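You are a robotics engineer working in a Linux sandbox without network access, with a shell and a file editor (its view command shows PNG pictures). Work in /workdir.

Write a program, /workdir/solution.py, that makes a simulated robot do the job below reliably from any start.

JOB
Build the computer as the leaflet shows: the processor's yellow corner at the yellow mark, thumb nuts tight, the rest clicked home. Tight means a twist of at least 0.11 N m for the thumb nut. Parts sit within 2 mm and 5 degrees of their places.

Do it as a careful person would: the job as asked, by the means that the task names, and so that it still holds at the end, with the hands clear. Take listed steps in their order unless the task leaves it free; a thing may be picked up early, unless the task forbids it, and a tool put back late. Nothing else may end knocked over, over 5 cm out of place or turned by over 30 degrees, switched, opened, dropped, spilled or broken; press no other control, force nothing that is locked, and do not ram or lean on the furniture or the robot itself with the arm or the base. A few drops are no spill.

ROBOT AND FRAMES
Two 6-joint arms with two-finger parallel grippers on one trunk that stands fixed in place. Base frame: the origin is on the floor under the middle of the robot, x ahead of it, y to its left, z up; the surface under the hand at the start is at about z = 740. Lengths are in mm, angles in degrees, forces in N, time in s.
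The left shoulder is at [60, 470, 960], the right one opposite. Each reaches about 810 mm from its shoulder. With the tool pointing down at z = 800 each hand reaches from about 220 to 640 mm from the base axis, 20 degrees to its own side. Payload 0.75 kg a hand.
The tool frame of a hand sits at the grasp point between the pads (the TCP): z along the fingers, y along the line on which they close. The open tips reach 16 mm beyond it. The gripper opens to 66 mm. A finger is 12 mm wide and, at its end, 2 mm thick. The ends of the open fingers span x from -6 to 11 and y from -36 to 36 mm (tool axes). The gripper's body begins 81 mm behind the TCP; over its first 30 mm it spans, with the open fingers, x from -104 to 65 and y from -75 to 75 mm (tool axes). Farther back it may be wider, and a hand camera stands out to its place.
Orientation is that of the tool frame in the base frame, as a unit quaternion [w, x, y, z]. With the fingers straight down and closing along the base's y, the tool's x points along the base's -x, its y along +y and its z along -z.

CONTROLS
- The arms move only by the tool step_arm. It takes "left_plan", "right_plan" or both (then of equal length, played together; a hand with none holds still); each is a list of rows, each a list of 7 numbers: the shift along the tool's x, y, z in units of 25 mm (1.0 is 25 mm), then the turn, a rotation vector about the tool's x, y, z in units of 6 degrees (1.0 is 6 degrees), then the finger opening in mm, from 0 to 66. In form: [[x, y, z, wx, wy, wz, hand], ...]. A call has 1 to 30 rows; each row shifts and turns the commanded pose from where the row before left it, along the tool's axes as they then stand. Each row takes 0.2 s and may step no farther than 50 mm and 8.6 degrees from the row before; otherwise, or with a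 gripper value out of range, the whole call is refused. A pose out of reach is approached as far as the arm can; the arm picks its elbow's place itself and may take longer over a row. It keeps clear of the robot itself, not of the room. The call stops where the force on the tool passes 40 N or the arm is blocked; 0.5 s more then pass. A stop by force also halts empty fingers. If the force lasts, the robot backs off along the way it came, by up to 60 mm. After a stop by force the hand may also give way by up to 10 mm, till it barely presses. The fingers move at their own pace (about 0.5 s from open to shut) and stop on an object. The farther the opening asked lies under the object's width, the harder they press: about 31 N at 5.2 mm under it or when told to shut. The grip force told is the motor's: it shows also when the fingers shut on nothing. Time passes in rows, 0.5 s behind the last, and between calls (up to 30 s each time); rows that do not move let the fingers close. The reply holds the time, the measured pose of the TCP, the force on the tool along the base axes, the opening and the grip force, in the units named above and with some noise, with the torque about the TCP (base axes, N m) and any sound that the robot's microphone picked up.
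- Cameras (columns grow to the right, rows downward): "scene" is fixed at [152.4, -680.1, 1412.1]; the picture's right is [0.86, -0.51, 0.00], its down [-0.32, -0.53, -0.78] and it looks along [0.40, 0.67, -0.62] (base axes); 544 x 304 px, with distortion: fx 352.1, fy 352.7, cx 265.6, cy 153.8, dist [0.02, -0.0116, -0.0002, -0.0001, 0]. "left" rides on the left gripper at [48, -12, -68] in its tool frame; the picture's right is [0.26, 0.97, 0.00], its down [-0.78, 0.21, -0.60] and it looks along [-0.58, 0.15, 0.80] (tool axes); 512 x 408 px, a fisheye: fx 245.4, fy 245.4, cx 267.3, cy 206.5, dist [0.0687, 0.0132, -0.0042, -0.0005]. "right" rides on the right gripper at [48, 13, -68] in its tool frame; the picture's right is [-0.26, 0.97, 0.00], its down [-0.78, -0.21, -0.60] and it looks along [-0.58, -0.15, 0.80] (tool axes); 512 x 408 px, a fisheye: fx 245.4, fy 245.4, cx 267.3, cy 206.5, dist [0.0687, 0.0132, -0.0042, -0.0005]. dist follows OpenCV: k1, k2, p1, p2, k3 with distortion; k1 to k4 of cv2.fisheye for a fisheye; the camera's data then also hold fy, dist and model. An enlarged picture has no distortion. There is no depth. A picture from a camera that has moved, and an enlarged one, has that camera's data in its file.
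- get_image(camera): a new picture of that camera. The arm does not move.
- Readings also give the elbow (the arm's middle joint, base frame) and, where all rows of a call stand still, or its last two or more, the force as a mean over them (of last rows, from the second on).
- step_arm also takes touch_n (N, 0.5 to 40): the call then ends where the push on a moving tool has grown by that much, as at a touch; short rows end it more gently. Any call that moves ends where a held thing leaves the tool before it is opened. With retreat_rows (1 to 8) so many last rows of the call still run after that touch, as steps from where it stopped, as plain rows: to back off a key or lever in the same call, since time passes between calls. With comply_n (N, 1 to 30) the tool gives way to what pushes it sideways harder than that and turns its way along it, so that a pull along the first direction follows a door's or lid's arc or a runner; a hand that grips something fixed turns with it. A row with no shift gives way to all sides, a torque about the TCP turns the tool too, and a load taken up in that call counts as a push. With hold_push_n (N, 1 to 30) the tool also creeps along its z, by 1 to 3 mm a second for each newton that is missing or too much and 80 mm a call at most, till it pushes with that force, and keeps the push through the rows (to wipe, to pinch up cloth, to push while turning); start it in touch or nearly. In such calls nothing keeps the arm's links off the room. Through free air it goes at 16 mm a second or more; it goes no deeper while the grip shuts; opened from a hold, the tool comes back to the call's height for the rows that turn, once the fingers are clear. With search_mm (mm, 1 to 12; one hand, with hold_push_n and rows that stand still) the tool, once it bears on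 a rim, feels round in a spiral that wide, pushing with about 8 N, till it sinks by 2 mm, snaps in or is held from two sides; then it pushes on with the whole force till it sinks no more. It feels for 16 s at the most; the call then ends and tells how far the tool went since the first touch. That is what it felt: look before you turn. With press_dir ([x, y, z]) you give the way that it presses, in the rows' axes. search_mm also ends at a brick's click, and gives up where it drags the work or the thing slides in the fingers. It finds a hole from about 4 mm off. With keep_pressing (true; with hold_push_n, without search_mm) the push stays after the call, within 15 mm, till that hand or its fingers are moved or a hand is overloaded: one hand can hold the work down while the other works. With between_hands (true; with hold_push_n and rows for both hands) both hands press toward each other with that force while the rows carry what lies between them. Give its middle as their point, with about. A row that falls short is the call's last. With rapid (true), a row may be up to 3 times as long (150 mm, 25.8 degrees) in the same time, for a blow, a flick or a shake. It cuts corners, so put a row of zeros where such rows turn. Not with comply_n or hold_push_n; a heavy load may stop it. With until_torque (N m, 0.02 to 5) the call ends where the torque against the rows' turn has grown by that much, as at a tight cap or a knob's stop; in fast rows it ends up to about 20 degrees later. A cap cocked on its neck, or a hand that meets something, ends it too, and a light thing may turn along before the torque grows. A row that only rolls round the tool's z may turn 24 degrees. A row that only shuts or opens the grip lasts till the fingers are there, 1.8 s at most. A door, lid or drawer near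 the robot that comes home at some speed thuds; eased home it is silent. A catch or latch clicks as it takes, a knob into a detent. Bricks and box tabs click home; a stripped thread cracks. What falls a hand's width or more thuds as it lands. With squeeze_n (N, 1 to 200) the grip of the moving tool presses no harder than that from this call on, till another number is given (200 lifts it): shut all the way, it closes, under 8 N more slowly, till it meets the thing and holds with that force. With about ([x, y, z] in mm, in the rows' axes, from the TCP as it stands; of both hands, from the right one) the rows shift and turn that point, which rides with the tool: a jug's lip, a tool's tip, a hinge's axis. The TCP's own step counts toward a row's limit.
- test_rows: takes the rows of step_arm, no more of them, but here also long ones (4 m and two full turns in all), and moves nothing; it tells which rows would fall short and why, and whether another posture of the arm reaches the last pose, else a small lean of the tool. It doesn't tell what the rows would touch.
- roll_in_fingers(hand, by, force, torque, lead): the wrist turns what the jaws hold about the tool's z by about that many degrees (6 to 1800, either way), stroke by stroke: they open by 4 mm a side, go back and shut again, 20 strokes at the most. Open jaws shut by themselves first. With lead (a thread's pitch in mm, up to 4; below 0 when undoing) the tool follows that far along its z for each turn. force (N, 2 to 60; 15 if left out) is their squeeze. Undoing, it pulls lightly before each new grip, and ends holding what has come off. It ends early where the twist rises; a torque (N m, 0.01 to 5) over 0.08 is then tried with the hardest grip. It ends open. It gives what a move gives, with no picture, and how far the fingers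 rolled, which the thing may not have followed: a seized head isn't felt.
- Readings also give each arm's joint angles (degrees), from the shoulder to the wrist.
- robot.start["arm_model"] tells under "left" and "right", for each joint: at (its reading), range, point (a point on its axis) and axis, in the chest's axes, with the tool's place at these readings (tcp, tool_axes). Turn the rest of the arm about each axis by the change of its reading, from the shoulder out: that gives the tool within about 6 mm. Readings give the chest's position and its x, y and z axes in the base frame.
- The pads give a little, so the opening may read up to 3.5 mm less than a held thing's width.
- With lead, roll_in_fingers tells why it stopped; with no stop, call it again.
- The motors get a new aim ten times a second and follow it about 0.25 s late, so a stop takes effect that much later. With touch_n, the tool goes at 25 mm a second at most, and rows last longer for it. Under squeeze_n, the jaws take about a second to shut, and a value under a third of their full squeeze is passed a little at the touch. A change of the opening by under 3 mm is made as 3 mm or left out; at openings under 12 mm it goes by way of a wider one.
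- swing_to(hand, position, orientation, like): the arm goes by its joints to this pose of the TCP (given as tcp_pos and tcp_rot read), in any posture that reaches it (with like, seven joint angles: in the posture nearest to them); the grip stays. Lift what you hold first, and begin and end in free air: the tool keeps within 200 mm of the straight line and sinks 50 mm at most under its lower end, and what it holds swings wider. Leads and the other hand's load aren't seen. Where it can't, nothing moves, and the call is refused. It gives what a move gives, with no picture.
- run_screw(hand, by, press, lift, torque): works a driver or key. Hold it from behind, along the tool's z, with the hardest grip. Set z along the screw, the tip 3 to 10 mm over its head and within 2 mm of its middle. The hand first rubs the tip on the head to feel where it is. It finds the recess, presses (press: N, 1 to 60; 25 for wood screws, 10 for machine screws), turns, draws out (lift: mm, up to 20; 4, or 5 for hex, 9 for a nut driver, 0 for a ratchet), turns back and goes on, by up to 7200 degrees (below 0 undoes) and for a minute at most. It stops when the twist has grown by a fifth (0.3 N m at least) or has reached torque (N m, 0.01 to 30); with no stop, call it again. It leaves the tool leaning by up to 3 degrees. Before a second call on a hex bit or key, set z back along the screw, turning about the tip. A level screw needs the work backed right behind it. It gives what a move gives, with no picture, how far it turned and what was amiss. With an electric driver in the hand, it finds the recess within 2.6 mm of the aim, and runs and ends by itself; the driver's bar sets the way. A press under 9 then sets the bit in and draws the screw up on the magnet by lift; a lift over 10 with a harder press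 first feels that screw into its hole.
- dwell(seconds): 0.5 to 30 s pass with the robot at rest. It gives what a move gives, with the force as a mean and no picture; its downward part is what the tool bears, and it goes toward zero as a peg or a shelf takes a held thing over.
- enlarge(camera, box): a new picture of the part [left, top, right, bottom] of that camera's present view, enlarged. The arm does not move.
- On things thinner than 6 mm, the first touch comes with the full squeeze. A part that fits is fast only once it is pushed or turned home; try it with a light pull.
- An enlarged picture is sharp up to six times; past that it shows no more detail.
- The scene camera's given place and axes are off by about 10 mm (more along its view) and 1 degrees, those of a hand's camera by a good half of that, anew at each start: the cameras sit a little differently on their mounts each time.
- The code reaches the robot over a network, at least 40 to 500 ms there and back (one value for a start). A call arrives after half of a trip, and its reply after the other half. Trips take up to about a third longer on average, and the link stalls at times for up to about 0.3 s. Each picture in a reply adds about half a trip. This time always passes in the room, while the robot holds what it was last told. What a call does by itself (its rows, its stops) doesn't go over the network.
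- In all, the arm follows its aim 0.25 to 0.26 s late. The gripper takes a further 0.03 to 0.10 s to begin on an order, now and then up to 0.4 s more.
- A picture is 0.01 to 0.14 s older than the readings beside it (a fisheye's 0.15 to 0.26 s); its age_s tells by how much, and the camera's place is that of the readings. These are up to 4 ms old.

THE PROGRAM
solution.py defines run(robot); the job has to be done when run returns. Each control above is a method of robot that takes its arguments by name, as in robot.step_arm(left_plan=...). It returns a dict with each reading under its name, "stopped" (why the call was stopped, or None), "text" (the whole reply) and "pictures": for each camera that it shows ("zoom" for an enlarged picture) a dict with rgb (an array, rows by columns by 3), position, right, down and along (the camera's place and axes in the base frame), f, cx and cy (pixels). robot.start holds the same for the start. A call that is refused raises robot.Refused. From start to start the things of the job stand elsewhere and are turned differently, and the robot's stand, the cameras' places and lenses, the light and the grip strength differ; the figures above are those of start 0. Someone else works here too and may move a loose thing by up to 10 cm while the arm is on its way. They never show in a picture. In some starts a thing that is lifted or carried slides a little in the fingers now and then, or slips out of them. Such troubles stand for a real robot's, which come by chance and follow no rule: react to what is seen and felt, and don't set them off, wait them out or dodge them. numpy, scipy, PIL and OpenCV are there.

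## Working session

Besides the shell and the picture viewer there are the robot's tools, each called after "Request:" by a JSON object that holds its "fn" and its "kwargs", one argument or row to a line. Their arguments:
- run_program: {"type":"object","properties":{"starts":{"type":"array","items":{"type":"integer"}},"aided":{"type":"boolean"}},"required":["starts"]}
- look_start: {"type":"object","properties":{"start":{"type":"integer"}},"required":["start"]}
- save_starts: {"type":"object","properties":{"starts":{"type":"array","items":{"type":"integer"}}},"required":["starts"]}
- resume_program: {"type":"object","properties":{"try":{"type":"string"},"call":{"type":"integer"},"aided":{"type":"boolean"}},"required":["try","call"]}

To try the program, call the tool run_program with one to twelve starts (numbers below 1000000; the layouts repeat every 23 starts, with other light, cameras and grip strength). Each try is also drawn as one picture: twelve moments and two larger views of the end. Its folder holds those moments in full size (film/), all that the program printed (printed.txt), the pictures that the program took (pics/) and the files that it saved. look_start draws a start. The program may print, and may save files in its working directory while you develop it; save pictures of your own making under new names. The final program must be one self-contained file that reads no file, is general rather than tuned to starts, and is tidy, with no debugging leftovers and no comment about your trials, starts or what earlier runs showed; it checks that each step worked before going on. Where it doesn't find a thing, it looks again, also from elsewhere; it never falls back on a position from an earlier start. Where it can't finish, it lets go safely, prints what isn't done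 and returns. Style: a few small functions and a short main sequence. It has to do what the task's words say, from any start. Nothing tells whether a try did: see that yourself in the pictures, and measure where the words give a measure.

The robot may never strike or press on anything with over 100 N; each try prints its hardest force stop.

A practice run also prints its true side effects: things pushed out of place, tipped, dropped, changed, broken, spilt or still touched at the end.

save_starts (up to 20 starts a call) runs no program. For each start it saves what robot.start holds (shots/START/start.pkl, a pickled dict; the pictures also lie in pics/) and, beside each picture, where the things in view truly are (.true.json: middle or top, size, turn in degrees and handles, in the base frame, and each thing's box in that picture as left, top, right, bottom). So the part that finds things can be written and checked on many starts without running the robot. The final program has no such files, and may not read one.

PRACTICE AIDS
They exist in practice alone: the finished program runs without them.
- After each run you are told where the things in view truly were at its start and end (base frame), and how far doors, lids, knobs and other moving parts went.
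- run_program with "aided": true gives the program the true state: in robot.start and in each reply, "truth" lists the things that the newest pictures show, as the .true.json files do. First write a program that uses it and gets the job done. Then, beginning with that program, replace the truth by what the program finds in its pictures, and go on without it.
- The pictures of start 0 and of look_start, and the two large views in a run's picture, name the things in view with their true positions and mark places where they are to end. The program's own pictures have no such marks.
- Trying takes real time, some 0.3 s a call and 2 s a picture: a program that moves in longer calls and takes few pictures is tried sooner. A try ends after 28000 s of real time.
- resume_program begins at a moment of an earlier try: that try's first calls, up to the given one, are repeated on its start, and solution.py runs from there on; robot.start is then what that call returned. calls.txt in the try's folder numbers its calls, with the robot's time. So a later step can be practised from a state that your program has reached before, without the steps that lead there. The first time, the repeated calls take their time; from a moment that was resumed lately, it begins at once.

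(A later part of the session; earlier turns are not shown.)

View /workdir/v/a.png

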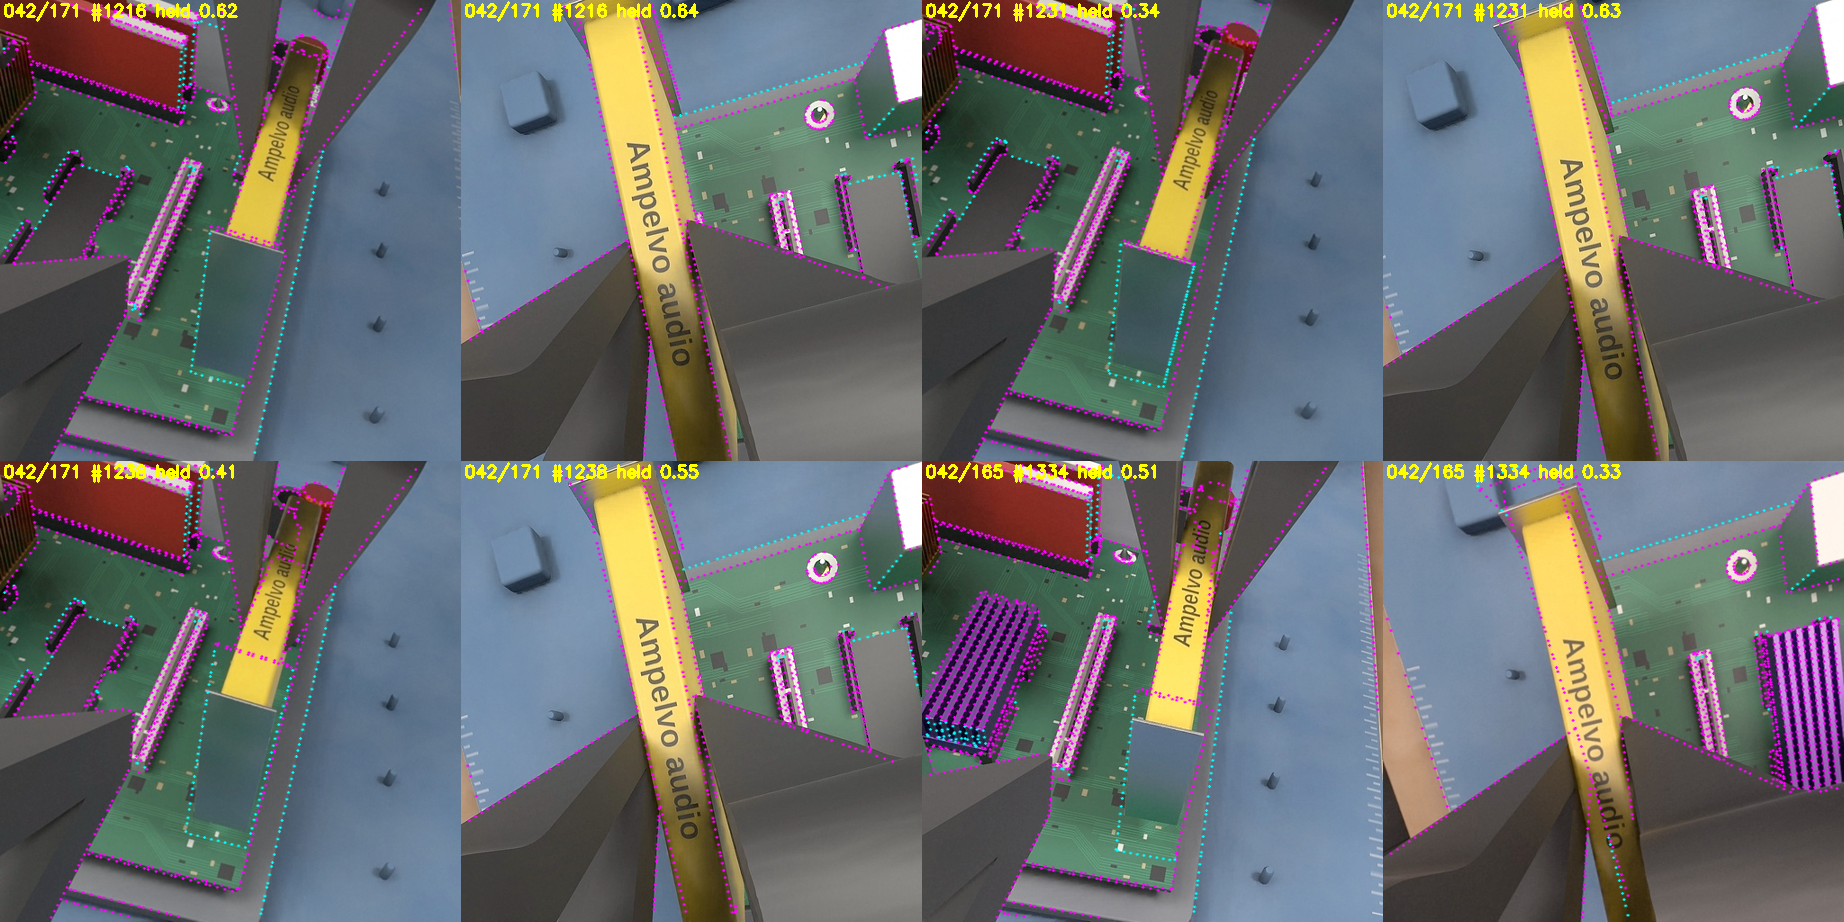

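Request:
{"fn": "run_program", "kwargs": {
  "starts": [207,211,213,216,218,219,220,222,223,225,226,228]
}}

```text
start 207: the program ran to its end; ended at 3164 s after 1685 calls; force stops 0; side effects: none; picture: runs/045_start207/film.png
truly, at the start (base frame, mm): green motherboard middle [550.0, 270.0, 775.0], turned -90.0 degrees; processor middle [385.0, 190.0, 760.0], turned -90.0 degrees; copper cooler middle [385.0, 310.0, 766.0], turned -90.0 degrees; thumb nut middle [380.0, 115.0, 769.0], turned -90.0 degrees; thumb nut middle [405.0, 44.0, 756.0], turned -73.0 degrees; thumb nut middle [380.0, 11.0, 769.0], turned -90.0 degrees; thumb nut middle [309.0, -42.0, 751.0], turned -121.0 degrees; cooler fan middle [380.0, -110.0, 755.0], turned -90.0 degrees; purple heat sink middle [365.0, -205.0, 755.0], turned -90.0 degrees; memory stick middle [590.0, -215.0, 768.0], turned -90.0 degrees; memory stick middle [590.0, -260.0, 768.0], turned -90.0 degrees; graphics card middle [480.0, -338.0, 787.0], turned -90.0 degrees; sound card middle [444.0, -227.0, 756.0], turned -173.0 degrees; teal drive middle [610.0, -320.0, 798.0], turned -90.0 degrees; teal drive middle [610.0, -380.0, 798.0], turned -90.0 degrees; green power button middle [360.0, -310.0, 761.0], turned -90.0 degrees
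truly, at the end (base frame, mm): green motherboard middle [526.0, 35.0, 781.0], turned -92.0 degrees; copper cooler middle [568.0, 46.0, 793.0], turned -92.0 degrees; thumb nut middle [619.0, 122.0, 789.0], turned -144.0 degrees; thumb nut middle [571.0, 97.0, 804.0], turned 91.0 degrees; thumb nut middle [432.0, -50.0, 789.0], turned -127.0 degrees; thumb nut middle [566.0, -7.0, 804.0], turned 80.0 degrees; cooler fan middle [568.0, 46.0, 814.0], turned -2.0 degrees; purple heat sink middle [511.0, 61.0, 777.0], turned -92.0 degrees; memory stick middle [553.0, -32.0, 788.0], turned -93.0 degrees; memory stick middle [552.0, -54.0, 788.0], turned -92.0 degrees; graphics card middle [475.0, 51.0, 808.0], turned -92.0 degrees; sound card middle [440.0, 80.0, 801.0], turned -92.0 degrees; teal drive middle [570.0, -98.0, 808.0], turned -92.0 degrees; teal drive middle [568.0, -132.0, 808.0], turned -93.0 degrees; green power button middle [444.0, -111.0, 773.0], turned -92.0 degrees
failed steps []

start 211: the program ran to its end; ended at 5735 s after 4012 calls; force stops 0; side effects: pc power is still touched; picture: runs/045_start211/film.png
truly, at the start (base frame, mm): green motherboard middle [550.0, 270.0, 775.0], turned -90.0 degrees; processor middle [385.0, 190.0, 760.0], turned -90.0 degrees; copper cooler middle [352.0, 339.0, 766.0], turned -176.0 degrees; thumb nut middle [380.0, 115.0, 769.0], turned -90.0 degrees; thumb nut middle [386.0, 42.0, 756.0], turned 179.0 degrees; thumb nut middle [380.0, 11.0, 769.0], turned -90.0 degrees; thumb nut middle [380.0, -41.0, 769.0], turned -90.0 degrees; cooler fan middle [380.0, -110.0, 755.0], turned -90.0 degrees; purple heat sink middle [307.0, 76.0, 752.0], turned 81.0 degrees; memory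 stick middle [590.0, -215.0, 768.0], turned -90.0 degrees; memory stick middle [590.0, -260.0, 768.0], turned -90.0 degrees; graphics card middle [480.0, -337.0, 787.0], turned -90.0 degrees; sound card middle [415.0, -341.0, 780.0], turned -90.0 degrees; teal drive middle [610.0, -320.0, 798.0], turned -90.0 degrees; teal drive middle [610.0, -380.0, 798.0], turned -90.0 degrees; green power button middle [360.0, -310.0, 761.0], turned -90.0 degrees
truly, at the end (base frame, mm): green motherboard middle [528.0, 51.0, 781.0], turned -91.0 degrees; copper cooler middle [570.0, 63.0, 793.0], turned -91.0 degrees; thumb nut middle [569.0, 11.0, 804.0], turned 177.0 degrees; thumb nut middle [571.0, 115.0, 804.0], turned 70.0 degrees; thumb nut middle [619.0, 140.0, 789.0], turned -149.0 degrees; thumb nut middle [436.0, -36.0, 789.0], turned -175.0 degrees; cooler fan middle [570.0, 63.0, 814.0], turned -1.0 degrees; purple heat sink middle [513.0, 77.0, 777.0], turned 89.0 degrees; memory stick middle [557.0, -15.0, 789.0], turned -91.0 degrees; memory stick middle [556.0, -37.0, 788.0], turned -91.0 degrees; graphics card middle [476.0, 66.0, 808.0], turned -91.0 degrees; sound card middle [441.0, 94.0, 801.0], turned -92.0 degrees; teal drive middle [612.0, -319.0, 798.0], turned -90.0 degrees; teal drive middle [612.0, -379.0, 798.0], turned -90.0 degrees; green power button middle [433.0, -132.0, 771.0], turned 77.0 degrees; blue project board middle [501.0, -19.0, 752.0], turned -90.0 degrees
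nt call last):
  File "solution.py", line 2319, in g
    if time.time()-T0>WALL: raise RuntimeError('wall limit')
                            ^^^^^^^^^^^^^^^^^^^^^^^^^^^^^^^^
RuntimeError: wall limit

start 213: the program ran to its end; ended at 2934 s after 1593 calls; force stops 0; side effects: none; picture: runs/045_start213/film.png
truly, at the start (base frame, mm): green motherboard middle [550.0, 270.0, 775.0], turned -90.0 degrees; processor middle [385.0, 190.0, 760.0], turned -90.0 degrees; copper cooler middle [385.0, 310.0, 766.0], turned -90.0 degrees; thumb nut middle [380.0, 115.0, 769.0], turned -90.0 degrees; thumb nut middle [380.0, 63.0, 769.0], turned -90.0 degrees; thumb nut middle [380.0, 11.0, 769.0], turned -90.0 degrees; thumb nut middle [318.0, -50.0, 753.0], turned -169.0 degrees; cooler fan middle [380.0, -110.0, 755.0], turned -90.0 degrees; purple heat sink middle [365.0, -205.0, 755.0], turned -90.0 degrees; memory stick middle [590.0, -215.0, 768.0], turned -90.0 degrees; memory stick middle [590.0, -260.0, 768.0], turned -90.0 degrees; graphics card middle [480.0, -337.0, 787.0], turned -90.0 degrees; sound card middle [415.0, -341.0, 780.0], turned -90.0 degrees; teal drive middle [610.0, -320.0, 798.0], turned -90.0 degrees; teal drive middle [610.0, -380.0, 798.0], turned -90.0 degrees; green power button middle [360.0, -310.0, 761.0], turned -90.0 degrees
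truly, at the end (base frame, mm): green motherboard middle [510.0, 18.0, 781.0], turned -89.0 degrees; copper cooler middle [552.0, 32.0, 793.0], turned -88.0 degrees; thumb nut middle [550.0, 83.0, 804.0], turned -163.0 degrees; thumb nut middle [597.0, 111.0, 789.0], turned -160.0 degrees; thumb nut middle [421.0, -73.0, 789.0], turned -133.0 degrees; thumb nut middle [552.0, -21.0, 804.0], turned -174.0 degrees; cooler fan middle [552.0, 32.0, 814.0], turned 2.0 degrees; purple heat sink middle [493.0, 43.0, 777.0], turned -89.0 degrees; memory stick middle [541.0, -47.0, 788.0], turned -89.0 degrees; memory stick middle [541.0, -69.0, 788.0], turned -89.0 degrees; graphics card middle [457.0, 31.0, 808.0], turned -89.0 degrees; sound card middle [421.0, 57.0, 801.0], turned -89.0 degrees; teal drive middle [562.0, -112.0, 808.0], turned -89.0 degrees; teal drive middle [562.0, -146.0, 808.0], turned -89.0 degrees; green power button middle [437.0, -132.0, 773.0], turned -88.0 degrees
failed steps []

start 216: the program ran to its end; ended at 5787 s after 3002 calls; force stops 0; side effects: none; picture: runs/045_start216/film.png
truly, at the start (base frame, mm): green motherboard middle [600.0, 270.0, 775.0], turned -90.0 degrees; processor middle [435.0, 190.0, 760.0], turned -90.0 degrees; copper cooler middle [435.0, 310.0, 766.0], turned -90.0 degrees; thumb nut middle [362.0, 136.0, 752.0], turned 162.0 degrees; thumb nut middle [358.0, 85.0, 752.0], turned 179.0 degrees; thumb nut middle [354.0, 19.0, 752.0], turned -169.0 degrees; thumb nut middle [364.0, -127.0, 751.0], turned -113.0 degrees; cooler fan middle [430.0, -110.0, 755.0], turned -90.0 degrees; purple heat sink middle [415.0, -205.0, 755.0], turned -90.0 degrees; memory stick middle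 [640.0, -215.0, 768.0], turned -90.0 degrees; memory stick middle [640.0, -260.0, 768.0], turned -90.0 degrees; graphics card middle [530.0, -338.0, 787.0], turned -90.0 degrees; sound card middle [465.0, -341.0, 780.0], turned -90.0 degrees; teal drive middle [660.0, -320.0, 798.0], turned -90.0 degrees; teal drive middle [660.0, -380.0, 798.0], turned -90.0 degrees; green power button middle [410.0, -310.0, 761.0], turned -90.0 degrees
truly, at the end (base frame, mm): green motherboard middle [556.0, 33.0, 781.0], turned -87.0 degrees; copper cooler middle [597.0, 48.0, 793.0], turned -87.0 degrees; thumb nut middle [600.0, -4.0, 804.0], turned 117.0 degrees; thumb nut middle [641.0, 128.0, 789.0], turned 105.0 degrees; thumb nut middle [470.0, -61.0, 789.0], turned 149.0 degrees; thumb nut middle [595.0, 99.0, 804.0], turned 177.0 degrees; cooler fan middle [597.0, 48.0, 814.0], turned 3.0 degrees; purple heat sink middle [539.0, 58.0, 777.0], turned -87.0 degrees; memory stick middle [589.0, -31.0, 788.0], turned -87.0 degrees; memory stick middle [590.0, -53.0, 788.0], turned -87.0 degrees; graphics card middle [503.0, 44.0, 808.0], turned -87.0 degrees; sound card middle [466.0, 70.0, 801.0], turned -88.0 degrees; teal drive middle [612.0, -95.0, 808.0], turned -87.0 degrees; teal drive middle [614.0, -129.0, 808.0], turned -87.0 degrees; green power button middle [488.0, -120.0, 773.0], turned -88.0 degrees
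failed steps []

start 218: the program ran to its end; ended at 3778 s after 1967 calls; force stops 0; side effects: none; picture: runs/045_start218/film.png
truly, at the start (base frame, mm): green motherboard middle [550.0, 270.0, 775.0], turned -90.0 degrees; processor middle [385.0, 190.0, 760.0], turned -90.0 degrees; copper cooler middle [385.0, 310.0, 766.0], turned -90.0 degrees; thumb nut middle [380.0, 115.0, 769.0], turned -90.0 degrees; thumb nut middle [301.0, 77.0, 748.0], turned -166.0 degrees; thumb nut middle [306.0, 33.0, 748.0], turned 157.0 degrees; thumb nut middle [294.0, -58.0, 748.0], turned -34.0 degrees; cooler fan middle [380.0, -110.0, 755.0], turned -90.0 degrees; purple heat sink middle [365.0, -205.0, 755.0], turned -90.0 degrees; memory stick middle [590.0, -215.0, 768.0], turned -90.0 degrees; memory stick middle [590.0, -260.0, 768.0], turned -90.0 degrees; graphics card middle [480.0, -337.0, 787.0], turned -90.0 degrees; sound card middle [415.0, -341.0, 780.0], turned -90.0 degrees; teal drive middle [610.0, -320.0, 798.0], turned -90.0 degrees; teal drive middle [610.0, -380.0, 798.0], turned -90.0 degrees; green power button middle [360.0, -310.0, 761.0], turned -90.0 degrees
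truly, at the end (base frame, mm): green motherboard middle [520.0, 46.0, 781.0], turned -90.0 degrees; copper cooler middle [562.0, 57.0, 793.0], turned -89.0 degrees; thumb nut middle [430.0, -44.0, 789.0], turned -174.0 degrees; thumb nut middle [611.0, 136.0, 789.0], turned 116.0 degrees; thumb nut middle [562.0, 110.0, 804.0], turned 144.0 degrees; thumb nut middle [562.0, 6.0, 804.0], turned 78.0 degrees; cooler fan middle [562.0, 57.0, 814.0], turned 90.0 degrees; purple heat sink middle [504.0, 71.0, 777.0], turned -90.0 degrees; memory stick middle [550.0, -20.0, 788.0], turned -90.0 degrees; memory stick middle [550.0, -42.0, 788.0], turned -90.0 degrees; graphics card middle [468.0, 59.0, 808.0], turned -90.0 degrees; sound card middle [432.0, 86.0, 801.0], turned -89.0 degrees; teal drive middle [570.0, -86.0, 808.0], turned -90.0 degrees; teal drive middle [570.0, -120.0, 808.0], turned -90.0 degrees; green power button middle [445.0, -104.0, 773.0], turned -90.0 degrees
failed steps []

start 219: the program ran to its end; ended at 3244 s after 1682 calls; force stops 0; side effects: none; picture: runs/045_start219/film.png
truly, at the start (base frame, mm): green motherboard middle [550.0, 270.0, 775.0], turned -90.0 degrees; processor middle [385.0, 190.0, 760.0], turned -90.0 degrees; copper cooler middle [385.0, 310.0, 766.0], turned -90.0 degrees; thumb nut middle [299.0, 166.0, 748.0], turned 158.0 degrees; thumb nut middle [380.0, 63.0, 769.0], turned -90.0 degrees; thumb nut middle [380.0, 11.0, 769.0], turned -90.0 degrees; thumb nut middle [302.0, -85.0, 751.0], turned 161.0 degrees; cooler fan middle [380.0, -110.0, 755.0], turned -90.0 degrees; purple heat sink middle [365.0, -205.0, 755.0], turned -90.0 degrees; memory stick middle [590.0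, -215.0, 768.0], turned -90.0 degrees; memory stick middle [590.0, -260.0, 768.0], turned -90.0 degrees; graphics card middle [480.0, -338.0, 787.0], turned -90.0 degrees; sound card middle [415.0, -341.0, 780.0], turned -90.0 degrees; teal drive middle [610.0, -320.0, 798.0], turned -90.0 degrees; teal drive middle [610.0, -380.0, 798.0], turned -90.0 degrees; green power button middle [360.0, -310.0, 761.0], turned -90.0 degrees
truly, at the end (base frame, mm): green motherboard middle [520.0, 45.0, 781.0], turned -90.0 degrees; copper cooler middle [563.0, 56.0, 793.0], turned -90.0 degrees; thumb nut middle [562.0, 5.0, 804.0], turned 99.0 degrees; thumb nut middle [610.0, 135.0, 789.0], turned -150.0 degrees; thumb nut middle [430.0, -45.0, 789.0], turned -146.0 degrees; thumb nut middle [562.0, 109.0, 804.0], turned 37.0 degrees; cooler fan middle [563.0, 56.0, 814.0], turned 0.0 degrees; purple heat sink middle [504.0, 70.0, 777.0], turned -90.0 degrees; memory stick middle [550.0, -21.0, 788.0], turned -90.0 degrees; memory stick middle [550.0, -43.0, 788.0], turned -90.0 degrees; graphics card middle [468.0, 58.0, 808.0], turned -90.0 degrees; sound card middle [432.0, 85.0, 801.0], turned -90.0 degrees; teal drive middle [571.0, -87.0, 808.0], turned -90.0 degrees; teal drive middle [571.0, -121.0, 808.0], turned -90.0 degrees; green power button middle [446.0, -105.0, 773.0], turned -91.0 degrees
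failed steps []

start 220: the program ran to its end; ended at 3773 s after 1680 calls; force stops 0; side effects: none; picture: runs/045_start220/film.png
truly, at the start (base frame, mm): green motherboard middle [550.0, 270.0, 775.0], turned -90.0 degrees; processor middle [385.0, 190.0, 760.0], turned -90.0 degrees; copper cooler middle [385.0, 310.0, 766.0], turned -90.0 degrees; thumb nut middle [380.0, 115.0, 769.0], turned -90.0 degrees; thumb nut middle [409.0, 57.0, 756.0], turned 33.0 degrees; thumb nut middle [336.0, 35.0, 756.0], turned -167.0 degrees; thumb nut middle [304.0, -25.0, 748.0], turned -156.0 degrees; cooler fan middle [380.0, -110.0, 755.0], turned -90.0 degrees; purple heat sink middle [321.0, -383.0, 755.0], turned -51.0 degrees; memory stick middle [590.0, -215.0, 768.0], turned -90.0 degrees; memory stick middle [590.0, -260.0, 768.0], turned -90.0 degrees; graphics card middle [480.0, -337.0, 787.0], turned -90.0 degrees; sound card middle [415.0, -341.0, 780.0], turned -90.0 degrees; teal drive middle [610.0, -320.0, 798.0], turned -90.0 degrees; teal drive middle [610.0, -380.0, 798.0], turned -90.0 degrees; green power button middle [360.0, -310.0, 761.0], turned -90.0 degrees
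truly, at the end (base frame, mm): green motherboard middle [510.0, 16.0, 781.0], turned -84.0 degrees; copper cooler middle [550.0, 32.0, 793.0], turned -84.0 degrees; thumb nut middle [429.0, -82.0, 789.0], turned -142.0 degrees; thumb nut middle [590.0, 115.0, 789.0], turned 104.0 degrees; thumb nut middle [545.0, 84.0, 804.0], turned 99.0 degrees; thumb nut middle [555.0, -20.0, 804.0], turned 85.0 degrees; cooler fan middle [550.0, 32.0, 814.0], turned 6.0 degrees; purple heat sink middle [491.0, 39.0, 777.0], turned 96.0 degrees; memory stick middle [546.0, -47.0, 788.0], turned -84.0 degrees; memory stick middle [548.0, -69.0, 788.0], turned -84.0 degrees; graphics card middle [456.0, 24.0, 808.0], turned -84.0 degrees; sound card middle [418.0, 47.0, 801.0], turned -84.0 degrees; teal drive middle [573.0, -110.0, 808.0], turned -84.0 degrees; teal drive middle [576.0, -144.0, 808.0], turned -84.0 degrees; green power button middle [450.0, -141.0, 773.0], turned -84.0 degrees
failed steps []

start 222: the program ran to its end; ended at 3377 s after 1657 calls; force stops 0; side effects: none; picture: runs/045_start222/film.png
truly, at the start (base frame, mm): green motherboard middle [550.0, 270.0, 775.0], turned -90.0 degrees; processor middle [385.0, 190.0, 760.0], turned -90.0 degrees; copper cooler middle [385.0, 310.0, 766.0], turned -90.0 degrees; thumb nut middle [380.0, 115.0, 769.0], turned -90.0 degrees; thumb nut middle [355.0, 62.0, 756.0], turned 53.0 degrees; thumb nut middle [380.0, 11.0, 769.0], turned -90.0 degrees; thumb nut middle [313.0, -144.0, 752.0], turned 161.0 degrees; cooler fan middle [380.0, -110.0, 755.0], turned -90.0 degrees; purple heat sink middle [365.0, -205.0, 755.0], turned -90.0 degrees; memory stick middle [590.0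, -215.0, 768.0], turned -90.0 degrees; memory stick middle [590.0, -260.0, 768.0], turned -90.0 degrees; graphics card middle [480.0, -338.0, 787.0], turned -90.0 degrees; sound card middle [415.0, -341.0, 780.0], turned -90.0 degrees; teal drive middle [610.0, -320.0, 798.0], turned -90.0 degrees; teal drive middle [610.0, -380.0, 798.0], turned -90.0 degrees; green power button middle [360.0, -310.0, 761.0], turned -90.0 degrees
truly, at the end (base frame, mm): green motherboard middle [512.0, 18.0, 781.0], turned -90.0 degrees; copper cooler middle [554.0, 31.0, 793.0], turned -89.0 degrees; thumb nut middle [554.0, 82.0, 804.0], turned -164.0 degrees; thumb nut middle [555.0, -22.0, 804.0], turned 101.0 degrees; thumb nut middle [601.0, 109.0, 789.0], turned -148.0 degrees; thumb nut middle [422.0, -72.0, 789.0], turned 114.0 degrees; cooler fan middle [554.0, 31.0, 814.0], turned 1.0 degrees; purple heat sink middle [496.0, 43.0, 777.0], turned -90.0 degrees; memory stick middle [543.0, -48.0, 788.0], turned -90.0 degrees; memory stick middle [543.0, -70.0, 788.0], turned -90.0 degrees; graphics card middle [460.0, 31.0, 808.0], turned -90.0 degrees; sound card middle [424.0, 58.0, 801.0], turned -90.0 degrees; teal drive middle [562.0, -113.0, 808.0], turned -90.0 degrees; teal drive middle [563.0, -147.0, 808.0], turned -90.0 degrees; green power button middle [438.0, -132.0, 773.0], turned -89.0 degrees
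failed steps []

start 223: the program ran to its end; ended at 3717 s after 1850 calls; force stops 0; side effects: none; picture: runs/045_start223/film.png
truly, at the start (base frame, mm): green motherboard middle [550.0, 220.0, 775.0], turned -90.0 degrees; processor middle [385.0, 140.0, 760.0], turned -90.0 degrees; copper cooler middle [385.0, 260.0, 766.0], turned -90.0 degrees; thumb nut middle [311.0, 72.0, 753.0], turned -173.0 degrees; thumb nut middle [330.0, 10.0, 756.0], turned -130.0 degrees; thumb nut middle [380.0, -39.0, 769.0], turned -90.0 degrees; thumb nut middle [309.0, -77.0, 752.0], turned -176.0 degrees; cooler fan middle [380.0, -160.0, 755.0], turned -90.0 degrees; purple heat sink middle [331.0, -448.0, 755.0], turned -27.0 degrees; memory stick middle [590.0, -265.0, 768.0], turned -90.0 degrees; memory stick middle [590.0, -310.0, 768.0], turned -90.0 degrees; graphics card middle [480.0, -388.0, 787.0], turned -90.0 degrees; sound card middle [415.0, -391.0, 780.0], turned -90.0 degrees; teal drive middle [610.0, -370.0, 798.0], turned -90.0 degrees; teal drive middle [610.0, -430.0, 798.0], turned -90.0 degrees; green power button middle [360.0, -360.0, 761.0], turned -90.0 degrees
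truly, at the end (base frame, mm): green motherboard middle [527.0, 4.0, 781.0], turned -81.0 degrees; copper cooler middle [567.0, 23.0, 793.0], turned -81.0 degrees; thumb nut middle [575.0, -29.0, 804.0], turned 59.0 degrees; thumb nut middle [600.0, 108.0, 789.0], turned 141.0 degrees; thumb nut middle [452.0, -99.0, 789.0], turned -143.0 degrees; thumb nut middle [558.0, 74.0, 804.0], turned 71.0 degrees; cooler fan middle [567.0, 23.0, 814.0], turned -80.0 degrees; purple heat sink middle [507.0, 26.0, 777.0], turned -81.0 degrees; memory stick middle [567.0, -57.0, 788.0], turned -80.0 degrees; memory stick middle [571.0, -78.0, 788.0], turned -81.0 degrees; graphics card middle [473.0, 8.0, 808.0], turned -81.0 degrees; sound card middle [433.0, 29.0, 801.0], turned -80.0 degrees; teal drive middle [597.0, -118.0, 808.0], turned -80.0 degrees; teal drive middle [603.0, -151.0, 808.0], turned -80.0 degrees; green power button middle [477.0, -156.0, 773.0], turned -81.0 degrees
failed steps []

start 225: the program ran to its end; ended at 6139 s after 2702 calls; force stops 0; side effects: pc nut2 on the floor; picture: runs/045_start225/film.png
truly, at the start (base frame, mm): green motherboard middle [550.0, 320.0, 775.0], turned -90.0 degrees; processor middle [385.0, 240.0, 760.0], turned -90.0 degrees; copper cooler middle [385.0, 360.0, 766.0], turned -90.0 degrees; thumb nut middle [316.0, 205.0, 752.0], turned 123.0 degrees; thumb nut middle [350.0, 115.0, 756.0], turned 109.0 degrees; thumb nut middle [309.0, 64.0, 751.0], turned -127.0 degrees; thumb nut middle [310.0, 5.0, 752.0], turned 152.0 degrees; cooler fan middle [380.0, -60.0, 755.0], turned -90.0 degrees; purple heat sink middle [365.0, -155.0, 755.0], turned -90.0 degrees; memory stick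 middle [590.0, -165.0, 768.0], turned -90.0 degrees; memory stick middle [590.0, -210.0, 768.0], turned -90.0 degrees; graphics card middle [480.0, -287.0, 787.0], turned -90.0 degrees; sound card middle [415.0, -291.0, 780.0], turned -90.0 degrees; teal drive middle [610.0, -270.0, 798.0], turned -90.0 degrees; teal drive middle [610.0, -330.0, 798.0], turned -90.0 degrees; green power button middle [360.0, -260.0, 761.0], turned -90.0 degrees
truly, at the end (base frame, mm): green motherboard middle [515.0, 49.0, 781.0], turned -83.0 degrees; copper cooler middle [555.0, 66.0, 793.0], turned -82.0 degrees; thumb nut middle [548.0, 118.0, 805.0], turned 5.0 degrees; thumb nut middle [437.0, -51.0, 789.0], turned 157.0 degrees; thumb nut middle [562.0, 15.0, 805.0], turned 158.0 degrees; cooler fan middle [555.0, 66.0, 814.0], turned 7.0 degrees; purple heat sink middle [496.0, 72.0, 777.0], turned -83.0 degrees; memory stick middle [553.0, -12.0, 788.0], turned -83.0 degrees; memory stick middle [556.0, -34.0, 788.0], turned -83.0 degrees; graphics card middle [462.0, 56.0, 808.0], turned -83.0 degrees; sound card middle [422.0, 78.0, 801.0], turned -83.0 degrees; teal drive middle [585.0, -109.0, 808.0], turned -83.0 degrees; teal drive middle [581.0, -76.0, 808.0], turned -83.0 degrees; green power button middle [459.0, -109.0, 773.0], turned -83.0 degrees
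failed steps [2, 6]

start 226: the program ran to its end; ended at 3587 s after 1919 calls; force stops 0; side effects: none; picture: runs/045_start226/film.png
truly, at the start (base frame, mm): green motherboard middle [600.0, 270.0, 775.0], turned -90.0 degrees; processor middle [435.0, 190.0, 760.0], turned -90.0 degrees; copper cooler middle [435.0, 310.0, 766.0], turned -90.0 degrees; thumb nut middle [430.0, 115.0, 769.0], turned -90.0 degrees; thumb nut middle [430.0, 63.0, 769.0], turned -90.0 degrees; thumb nut middle [430.0, 11.0, 769.0], turned -90.0 degrees; thumb nut middle [343.0, -31.0, 748.0], turned -145.0 degrees; cooler fan middle [430.0, -110.0, 755.0], turned -90.0 degrees; purple heat sink middle [395.0, -388.0, 755.0], turned -115.0 degrees; memory stick middle [640.0, -215.0, 768.0], turned -90.0 degrees; memory stick middle [640.0, -260.0, 768.0], turned -90.0 degrees; graphics card middle [530.0, -337.0, 787.0], turned -90.0 degrees; sound card middle [465.0, -341.0, 780.0], turned -90.0 degrees; teal drive middle [660.0, -320.0, 798.0], turned -90.0 degrees; teal drive middle [660.0, -380.0, 798.0], turned -90.0 degrees; green power button middle [424.0, -239.0, 761.0], turned 159.0 degrees
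truly, at the end (base frame, mm): green motherboard middle [556.0, 19.0, 781.0], turned -78.0 degrees; copper cooler middle [594.0, 40.0, 793.0], turned -78.0 degrees; thumb nut middle [584.0, 91.0, 804.0], turned -142.0 degrees; thumb nut middle [626.0, 125.0, 789.0], turned -138.0 degrees; thumb nut middle [486.0, -87.0, 789.0], turned -133.0 degrees; thumb nut middle [605.0, -11.0, 804.0], turned -65.0 degrees; cooler fan middle [594.0, 40.0, 814.0], turned -78.0 degrees; purple heat sink middle [535.0, 41.0, 777.0], turned -78.0 degrees; memory stick middle [598.0, -39.0, 788.0], turned -79.0 degrees; memory stick middle [603.0, -61.0, 788.0], turned -78.0 degrees; graphics card middle [502.0, 22.0, 808.0], turned -79.0 degrees; sound card middle [461.0, 42.0, 801.0], turned -78.0 degrees; teal drive middle [631.0, -100.0, 808.0], turned -79.0 degrees; teal drive middle [638.0, -134.0, 808.0], turned -79.0 degrees; green power button middle [513.0, -143.0, 773.0], turned -56.0 degrees
failed steps []

start 228: the program ran to its end; ended at 4173 s after 1971 calls; force stops 4, the hardest at 40 N; side effects: none; picture: runs/045_start228/film.png
truly, at the start (base frame, mm): green motherboard middle [550.0, 220.0, 775.0], turned -90.0 degrees; processor middle [385.0, 140.0, 760.0], turned -90.0 degrees; copper cooler middle [385.0, 260.0, 766.0], turned -90.0 degrees; thumb nut middle [380.0, 65.0, 769.0], turned -90.0 degrees; thumb nut middle [383.0, -12.0, 756.0], turned -127.0 degrees; thumb nut middle [305.0, -37.0, 748.0], turned 152.0 degrees; thumb nut middle [311.0, -135.0, 752.0], turned -142.0 degrees; cooler fan middle [380.0, -160.0, 755.0], turned -90.0 degrees; purple heat sink middle [326.0, -274.0, 755.0], turned 176.0 degrees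; memory stick middle [590.0, -265.0, 768.0], turned -90.0 degrees; memory stick middle [590.0, -310.0, 768.0], turned -90.0 degrees; graphics card middle [480.0, -388.0, 787.0], turned -90.0 degrees; sound card middle [415.0, -391.0, 780.0], turned -90.0 degrees; teal drive middle [610.0, -370.0, 798.0], turned -90.0 degrees; teal drive middle [610.0, -430.0, 798.0], turned -90.0 degrees; green power button middle [360.0, -360.0, 761.0], turned -90.0 degrees
truly, at the end (base frame, mm): green motherboard middle [533.0, 6.0, 781.0], turned -86.0 degrees; copper cooler middle [574.0, 21.0, 793.0], turned -86.0 degrees; thumb nut middle [617.0, 102.0, 789.0], turned 107.0 degrees; thumb nut middle [571.0, 73.0, 804.0], turned 112.0 degrees; thumb nut middle [449.0, -89.0, 789.0], turned 123.0 degrees; thumb nut middle [578.0, -31.0, 804.0], turned 86.0 degrees; cooler fan middle [574.0, 21.0, 814.0], turned 4.0 degrees; purple heat sink middle [516.0, 30.0, 777.0], turned 94.0 degrees; memory stick middle [567.0, -58.0, 788.0], turned -87.0 degrees; memory stick middle [569.0, -80.0, 788.0], turned -86.0 degrees; graphics card middle [481.0, 16.0, 808.0], turned -86.0 degrees; sound card middle [443.0, 41.0, 801.0], turned -87.0 degrees; teal drive middle [591.0, -122.0, 808.0], turned -87.0 degrees; teal drive middle [593.0, -156.0, 808.0], turned -87.0 degrees; green power button middle [467.0, -148.0, 773.0], turned -87.0 degrees
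failed steps []
```

```bash
cd /workdir/dev; cat sm.py | head -30; python sm.py 045 | cut -c1-200 | head -150
```

```text
import sys,glob,re
for d in sorted(glob.glob('/workdir/runs/%s*'%sys.argv[1])):
    out=[];tr=[];t0=0
    for l in open(d+'/say.txt'):
        m=re.match(r'\[(\d+) (\d+)s\] (\w+) ?(.*)',l)
        if l.startswith(('Traceback','RuntimeError')): out.append(l.strip())
        if not m: continue
        if m[3].startswith('TROUBLE'):
            t=re.sub(r'the |; the commanded.*|thumb |power |heat | stick| card| hand','',m[4])[:60]
            if tr and tr[-1][0]==t: tr[-1][1]+=1
            else: tr.append([t,1,m[1]])
        if m[3]=='STEP':
            k,ok=m[4].split()[:2]
            if tr or ok!='True': out.append('  %s%s (%ds): '%(k,'' if ok=='True' else ' FAIL',int(m[2])-t0)+'; '.join('@%s %s%s'%(n,t,' x%d'%c if c>1 else '') for t,c,n in tr))
            tr=[];t0=int(m[2]); wall=m[4]
    n=int(d.split('start')[1]); print(n,'L%d'%(n%23),wall); print('\n'.join(out))
207 L0 15 True wall 3264 cpu 450
  0 (226s): @120 motherboard does not sit right
  4 (168s): @502 cooler is not where it was
  9 (130s): @1165 right arm stopped in row 2 (right): arm was blocked
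211 L4 12 True wall 3753 cpu 498
  1 (573s): @145 right arm stopped in row 2 (right): arm was blocked x2; @209 something is in way of fingers
  7 (391s): @1166 left arm refused: it found no way there; nothing moved
  9 (295s): @1505 right arm stopped in row 2 (right): arm was blocked; @1531 something is in way of fingers
Traceback (most recent call last):
RuntimeError: wall limit
213 L6 15 True wall 2988 cpu 355

216 L9 15 True wall 4890 cpu 741
  0 (1697s): @370 motherboard does not go into its place x3
  9 (398s): @2372 right arm stopped in row 2 (right): arm was blocked x4
218 L11 15 True wall 3685 cpu 561
  4 (209s): @536 cooler is not where it was
  6 (663s): @843 something is in way of fingers x4
  9 (253s): @1372 right arm stopped in row 2 (right): arm was blocked x2
  12 (161s): @1637 graphics is not where it was
219 L12 15 True wall 3233 cpu 432
  9 (259s): @1104 right arm stopped in row 2 (right): arm was blocked x3
220 L13 15 True wall 3519 cpu 412
  5 (601s): @604 something is in way of fingers
222 L15 15 True wall 3299 cpu 375
  12 (151s): @1374 graphics is not where it was
223 L16 15 True wall 3581 cpu 446
  15 (176s): @1751 drive slipped out of fingers
225 L18 15 True wall 4799 cpu 727
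  0 (659s): @357 motherboard does not go into its place
  2 FAIL (690s): @629 nut is not to be seen x8
  6 FAIL (2506s): @1432 nut is not down x8
226 L19 15 True wall 3652 cpu 504
  1 (539s): @119 right arm stopped in row 2 (right): arm was blocked x2
  6 (456s): @912 nut has slid too far in fingers
  7 (330s): @1100 fingers did not close as they should
  9 (166s): @1353 right arm stopped in row 2 (right): arm was blocked
  14 (159s): @1760 something is in way of fingers
228 L21 15 True wall 3825 cpu 564
  1 (556s): @264 something is in way of fingers
  2 (551s): @488 nut is not on its stud; @498 left arm stopped in row 7 (left): force on tool passed its l; @507 left arm stopped in row 3 (left): force on tool passed its l
  3 (129s): @607 left arm stopped in row 3 (left): force on tool passed its l
  4 (190s): @700 cooler is not where it was
  6 (508s): @983 something is in way of fingers
  7 (338s): @1222 sink slipped out of fingers
  8 (287s): @1404 left arm stopped in row 8 (left): force on tool passed its l
```

```bash
cd /workdir/dev; cat lg.py; grep -E "found|INSTALL|RELAY|STEP|TROUBLE|heard|DRAG|screwed" ../runs/045_start225/say.txt | cut -c1-170 | head -60
```

```text
import sys,glob,re
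d=glob.glob('/workdir/runs/%s*'%sys.argv[1])[0]; a,b=int(sys.argv[2]),int(sys.argv[3]); w=int(sys.argv[4]) if len(sys.argv)>4 else 150
pat=sys.argv[5] if len(sys.argv)>5 else ''
for l in open(d+'/say.txt'):
    m=re.match(r'\[(\d+) |   #(\d+)',l)
    if m and a<=int(m[1] or m[2])<=b and re.search(pat,l): print(re.sub(r' +',' ',l.strip()).replace('[ ','[').replace(' ]',']').replace('0. ','0 ')[:w])
[33 65s] found 0.27 [-149.97   85.45    6.9 ] [-0.76 -0.64  0.07]
[33 65s] found 0.3 [-190.99   33.5     1.93] [-0.52 -0.84 -0.15]
[33 65s] found 0.26 [-184.3   175.54    3.02] [-0.64  0.75 -0.16]
[33 65s] found 0.21 [-189.2   -25.12    2.11] [-0.59 -0.79 -0.15]
[33 65s] INSTALL motherboard left 0.09 [ 13.92  88.1   23.62   0.   175.     0.  ] 5.0 11.37930814648017
   #53 step_arm: heard: thud
[357 542s] TROUBLE the motherboard does not go into its place
[369 566s] INSTALL motherboard left 1.73 [ 14.75  87.63  20.36   0.02 154.31   0.4 ] 25.69 20.494018323255247
[430 659s] STEP 0 True wall 970 cpu 131
[431 662s] DRAG 6.84 3.81 0.88 [-12.  36.   0.] -6.0 1 [  80.5  -127.     25.83]
[468 745s] INSTALL thumb nut left 0.73 [ -9.46   0.    41.83 163.14  -0.    76.07] 50.0 27.672714023400154
[588 1097s] screwed True -0.74 True (np.float64(0.0959977022756037), np.float64(-0.4999107245566634), np.float64(0.05078570905530369))
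[588 1097s] STEP 1 True wall 1408 cpu 188
[629 1180s] TROUBLE the thumb nut is not to be seen
[670 1262s] TROUBLE the thumb nut is not to be seen
[711 1346s] TROUBLE the thumb nut is not to be seen
[752 1430s] TROUBLE the thumb nut is not to be seen
[793 1514s] TROUBLE the thumb nut is not to be seen
[834 1600s] TROUBLE the thumb nut is not to be seen
[875 1684s] TROUBLE the thumb nut is not to be seen
[916 1770s] TROUBLE the thumb nut is not to be seen
[924 1787s] STEP 2 False wall 1849 cpu 252
[929 1800s] INSTALL processor left 1.12 [ -6.05   0.    15.35 177.27  -0.    31.26] 20.0 11.209830816064311
[994 1898s] STEP 3 True wall 1934 cpu 267
[995 1901s] INSTALL cooler left 0.74 [   0.      8.03   31.55  107.28 -107.28   33.83] 35.0 5.737454539930553
[1062 2013s] STEP 4 True wall 2039 cpu 283
[1081 2060s] INSTALL thumb nut left 1.42 [ -9.36   0.    40.79   0.   100.     0.  ] 80.0 12.14910631605327
[1224 2502s] screwed True -0.78 True (np.float64(0.8495036840807164), np.float64(0.449598009362866), np.float64(1.151401286181453))
[1224 2502s] STEP 5 True wall 2456 cpu 327
[1240 2533s] INSTALL thumb nut left 3.32 [ -9.66   2.59  38.3   11.77  89.44 -11.77] 90.0 5.742653806380773
[1432 3080s] screwed False -2.49 False (np.float64(0.0), np.float64(0.0), np.float64(0.0))
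[1432 3080s] TROUBLE the thumb nut is not down
[1522 3357s] screwed False -2.44 False (np.float64(0.0), np.float64(0.0), np.float64(0.0))
[1522 3357s] TROUBLE the thumb nut is not down
[1608 3628s] screwed False -2.49 False (np.float64(0.0), np.float64(0.0), np.float64(0.0))
[1608 3628s] TROUBLE the thumb nut is not down
[1703 3957s] screwed False -2.64 False (np.float64(0.0), np.float64(0.0), np.float64(0.0))
[1703 3957s] TROUBLE the thumb nut is not down
[1778 4232s] screwed False -2.72 False (np.float64(0.0), np.float64(0.0), np.float64(0.0))
[1778 4232s] TROUBLE the thumb nut is not down
[1852 4496s] screwed False -2.44 False (np.float64(0.0), np.float64(0.0), np.float64(0.0))
[1852 4496s] TROUBLE the thumb nut is not down
[1923 4755s] screwed False -2.63 False (np.float64(0.0), np.float64(0.0), np.float64(0.0))
[1923 4755s] TROUBLE the thumb nut is not down
[1989 4990s] screwed False -2.49 False (np.float64(0.0), np.float64(0.0), np.float64(0.0))
[1989 4990s] TROUBLE the thumb nut is not down
[1998 5008s] STEP 6 False wall 4131 cpu 587
[2004 5023s] INSTALL heat sink left 1.46 [  0.    27.44  22.76 107.28 107.28 -33.83] 35.0 22.340520632567298
   #2045 step_arm: heard: snap
[2053 5100s] STEP 7 True wall 4185 cpu 596
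[2054 5104s] INSTALL fan left 0.41 [  0.     0.79  22.26 116.4  116.4  -20.53] 20.0 15.302541868882798
   #2090 step_arm: heard: snap
[2098 5175s] STEP 8 True wall 4230 cpu 605
[2099 5178s] DRAG 25.84 3.72 1.35 [-28. -24.   0.] 6.0 1 [ -29.8  -110.6    21.41]
[2135 5245s] INSTALL memory stick right 0.88 [ -8.57   0.    31.9  169.14  -0.    61.56] 40.0 8.276186546178614
   #2208 step_arm: heard: snap
[2217 5374s] STEP 9 True wall 4371 cpu 641
[2218 5377s] INSTALL memory stick right 1.19 [ -7.42   0.    38.09 173.87  -0.    46.59] 30.0 8.204125365089794
   #2285 step_arm: heard: snap
[2294 5500s] STEP 10 True wall 4447 cpu 657
```

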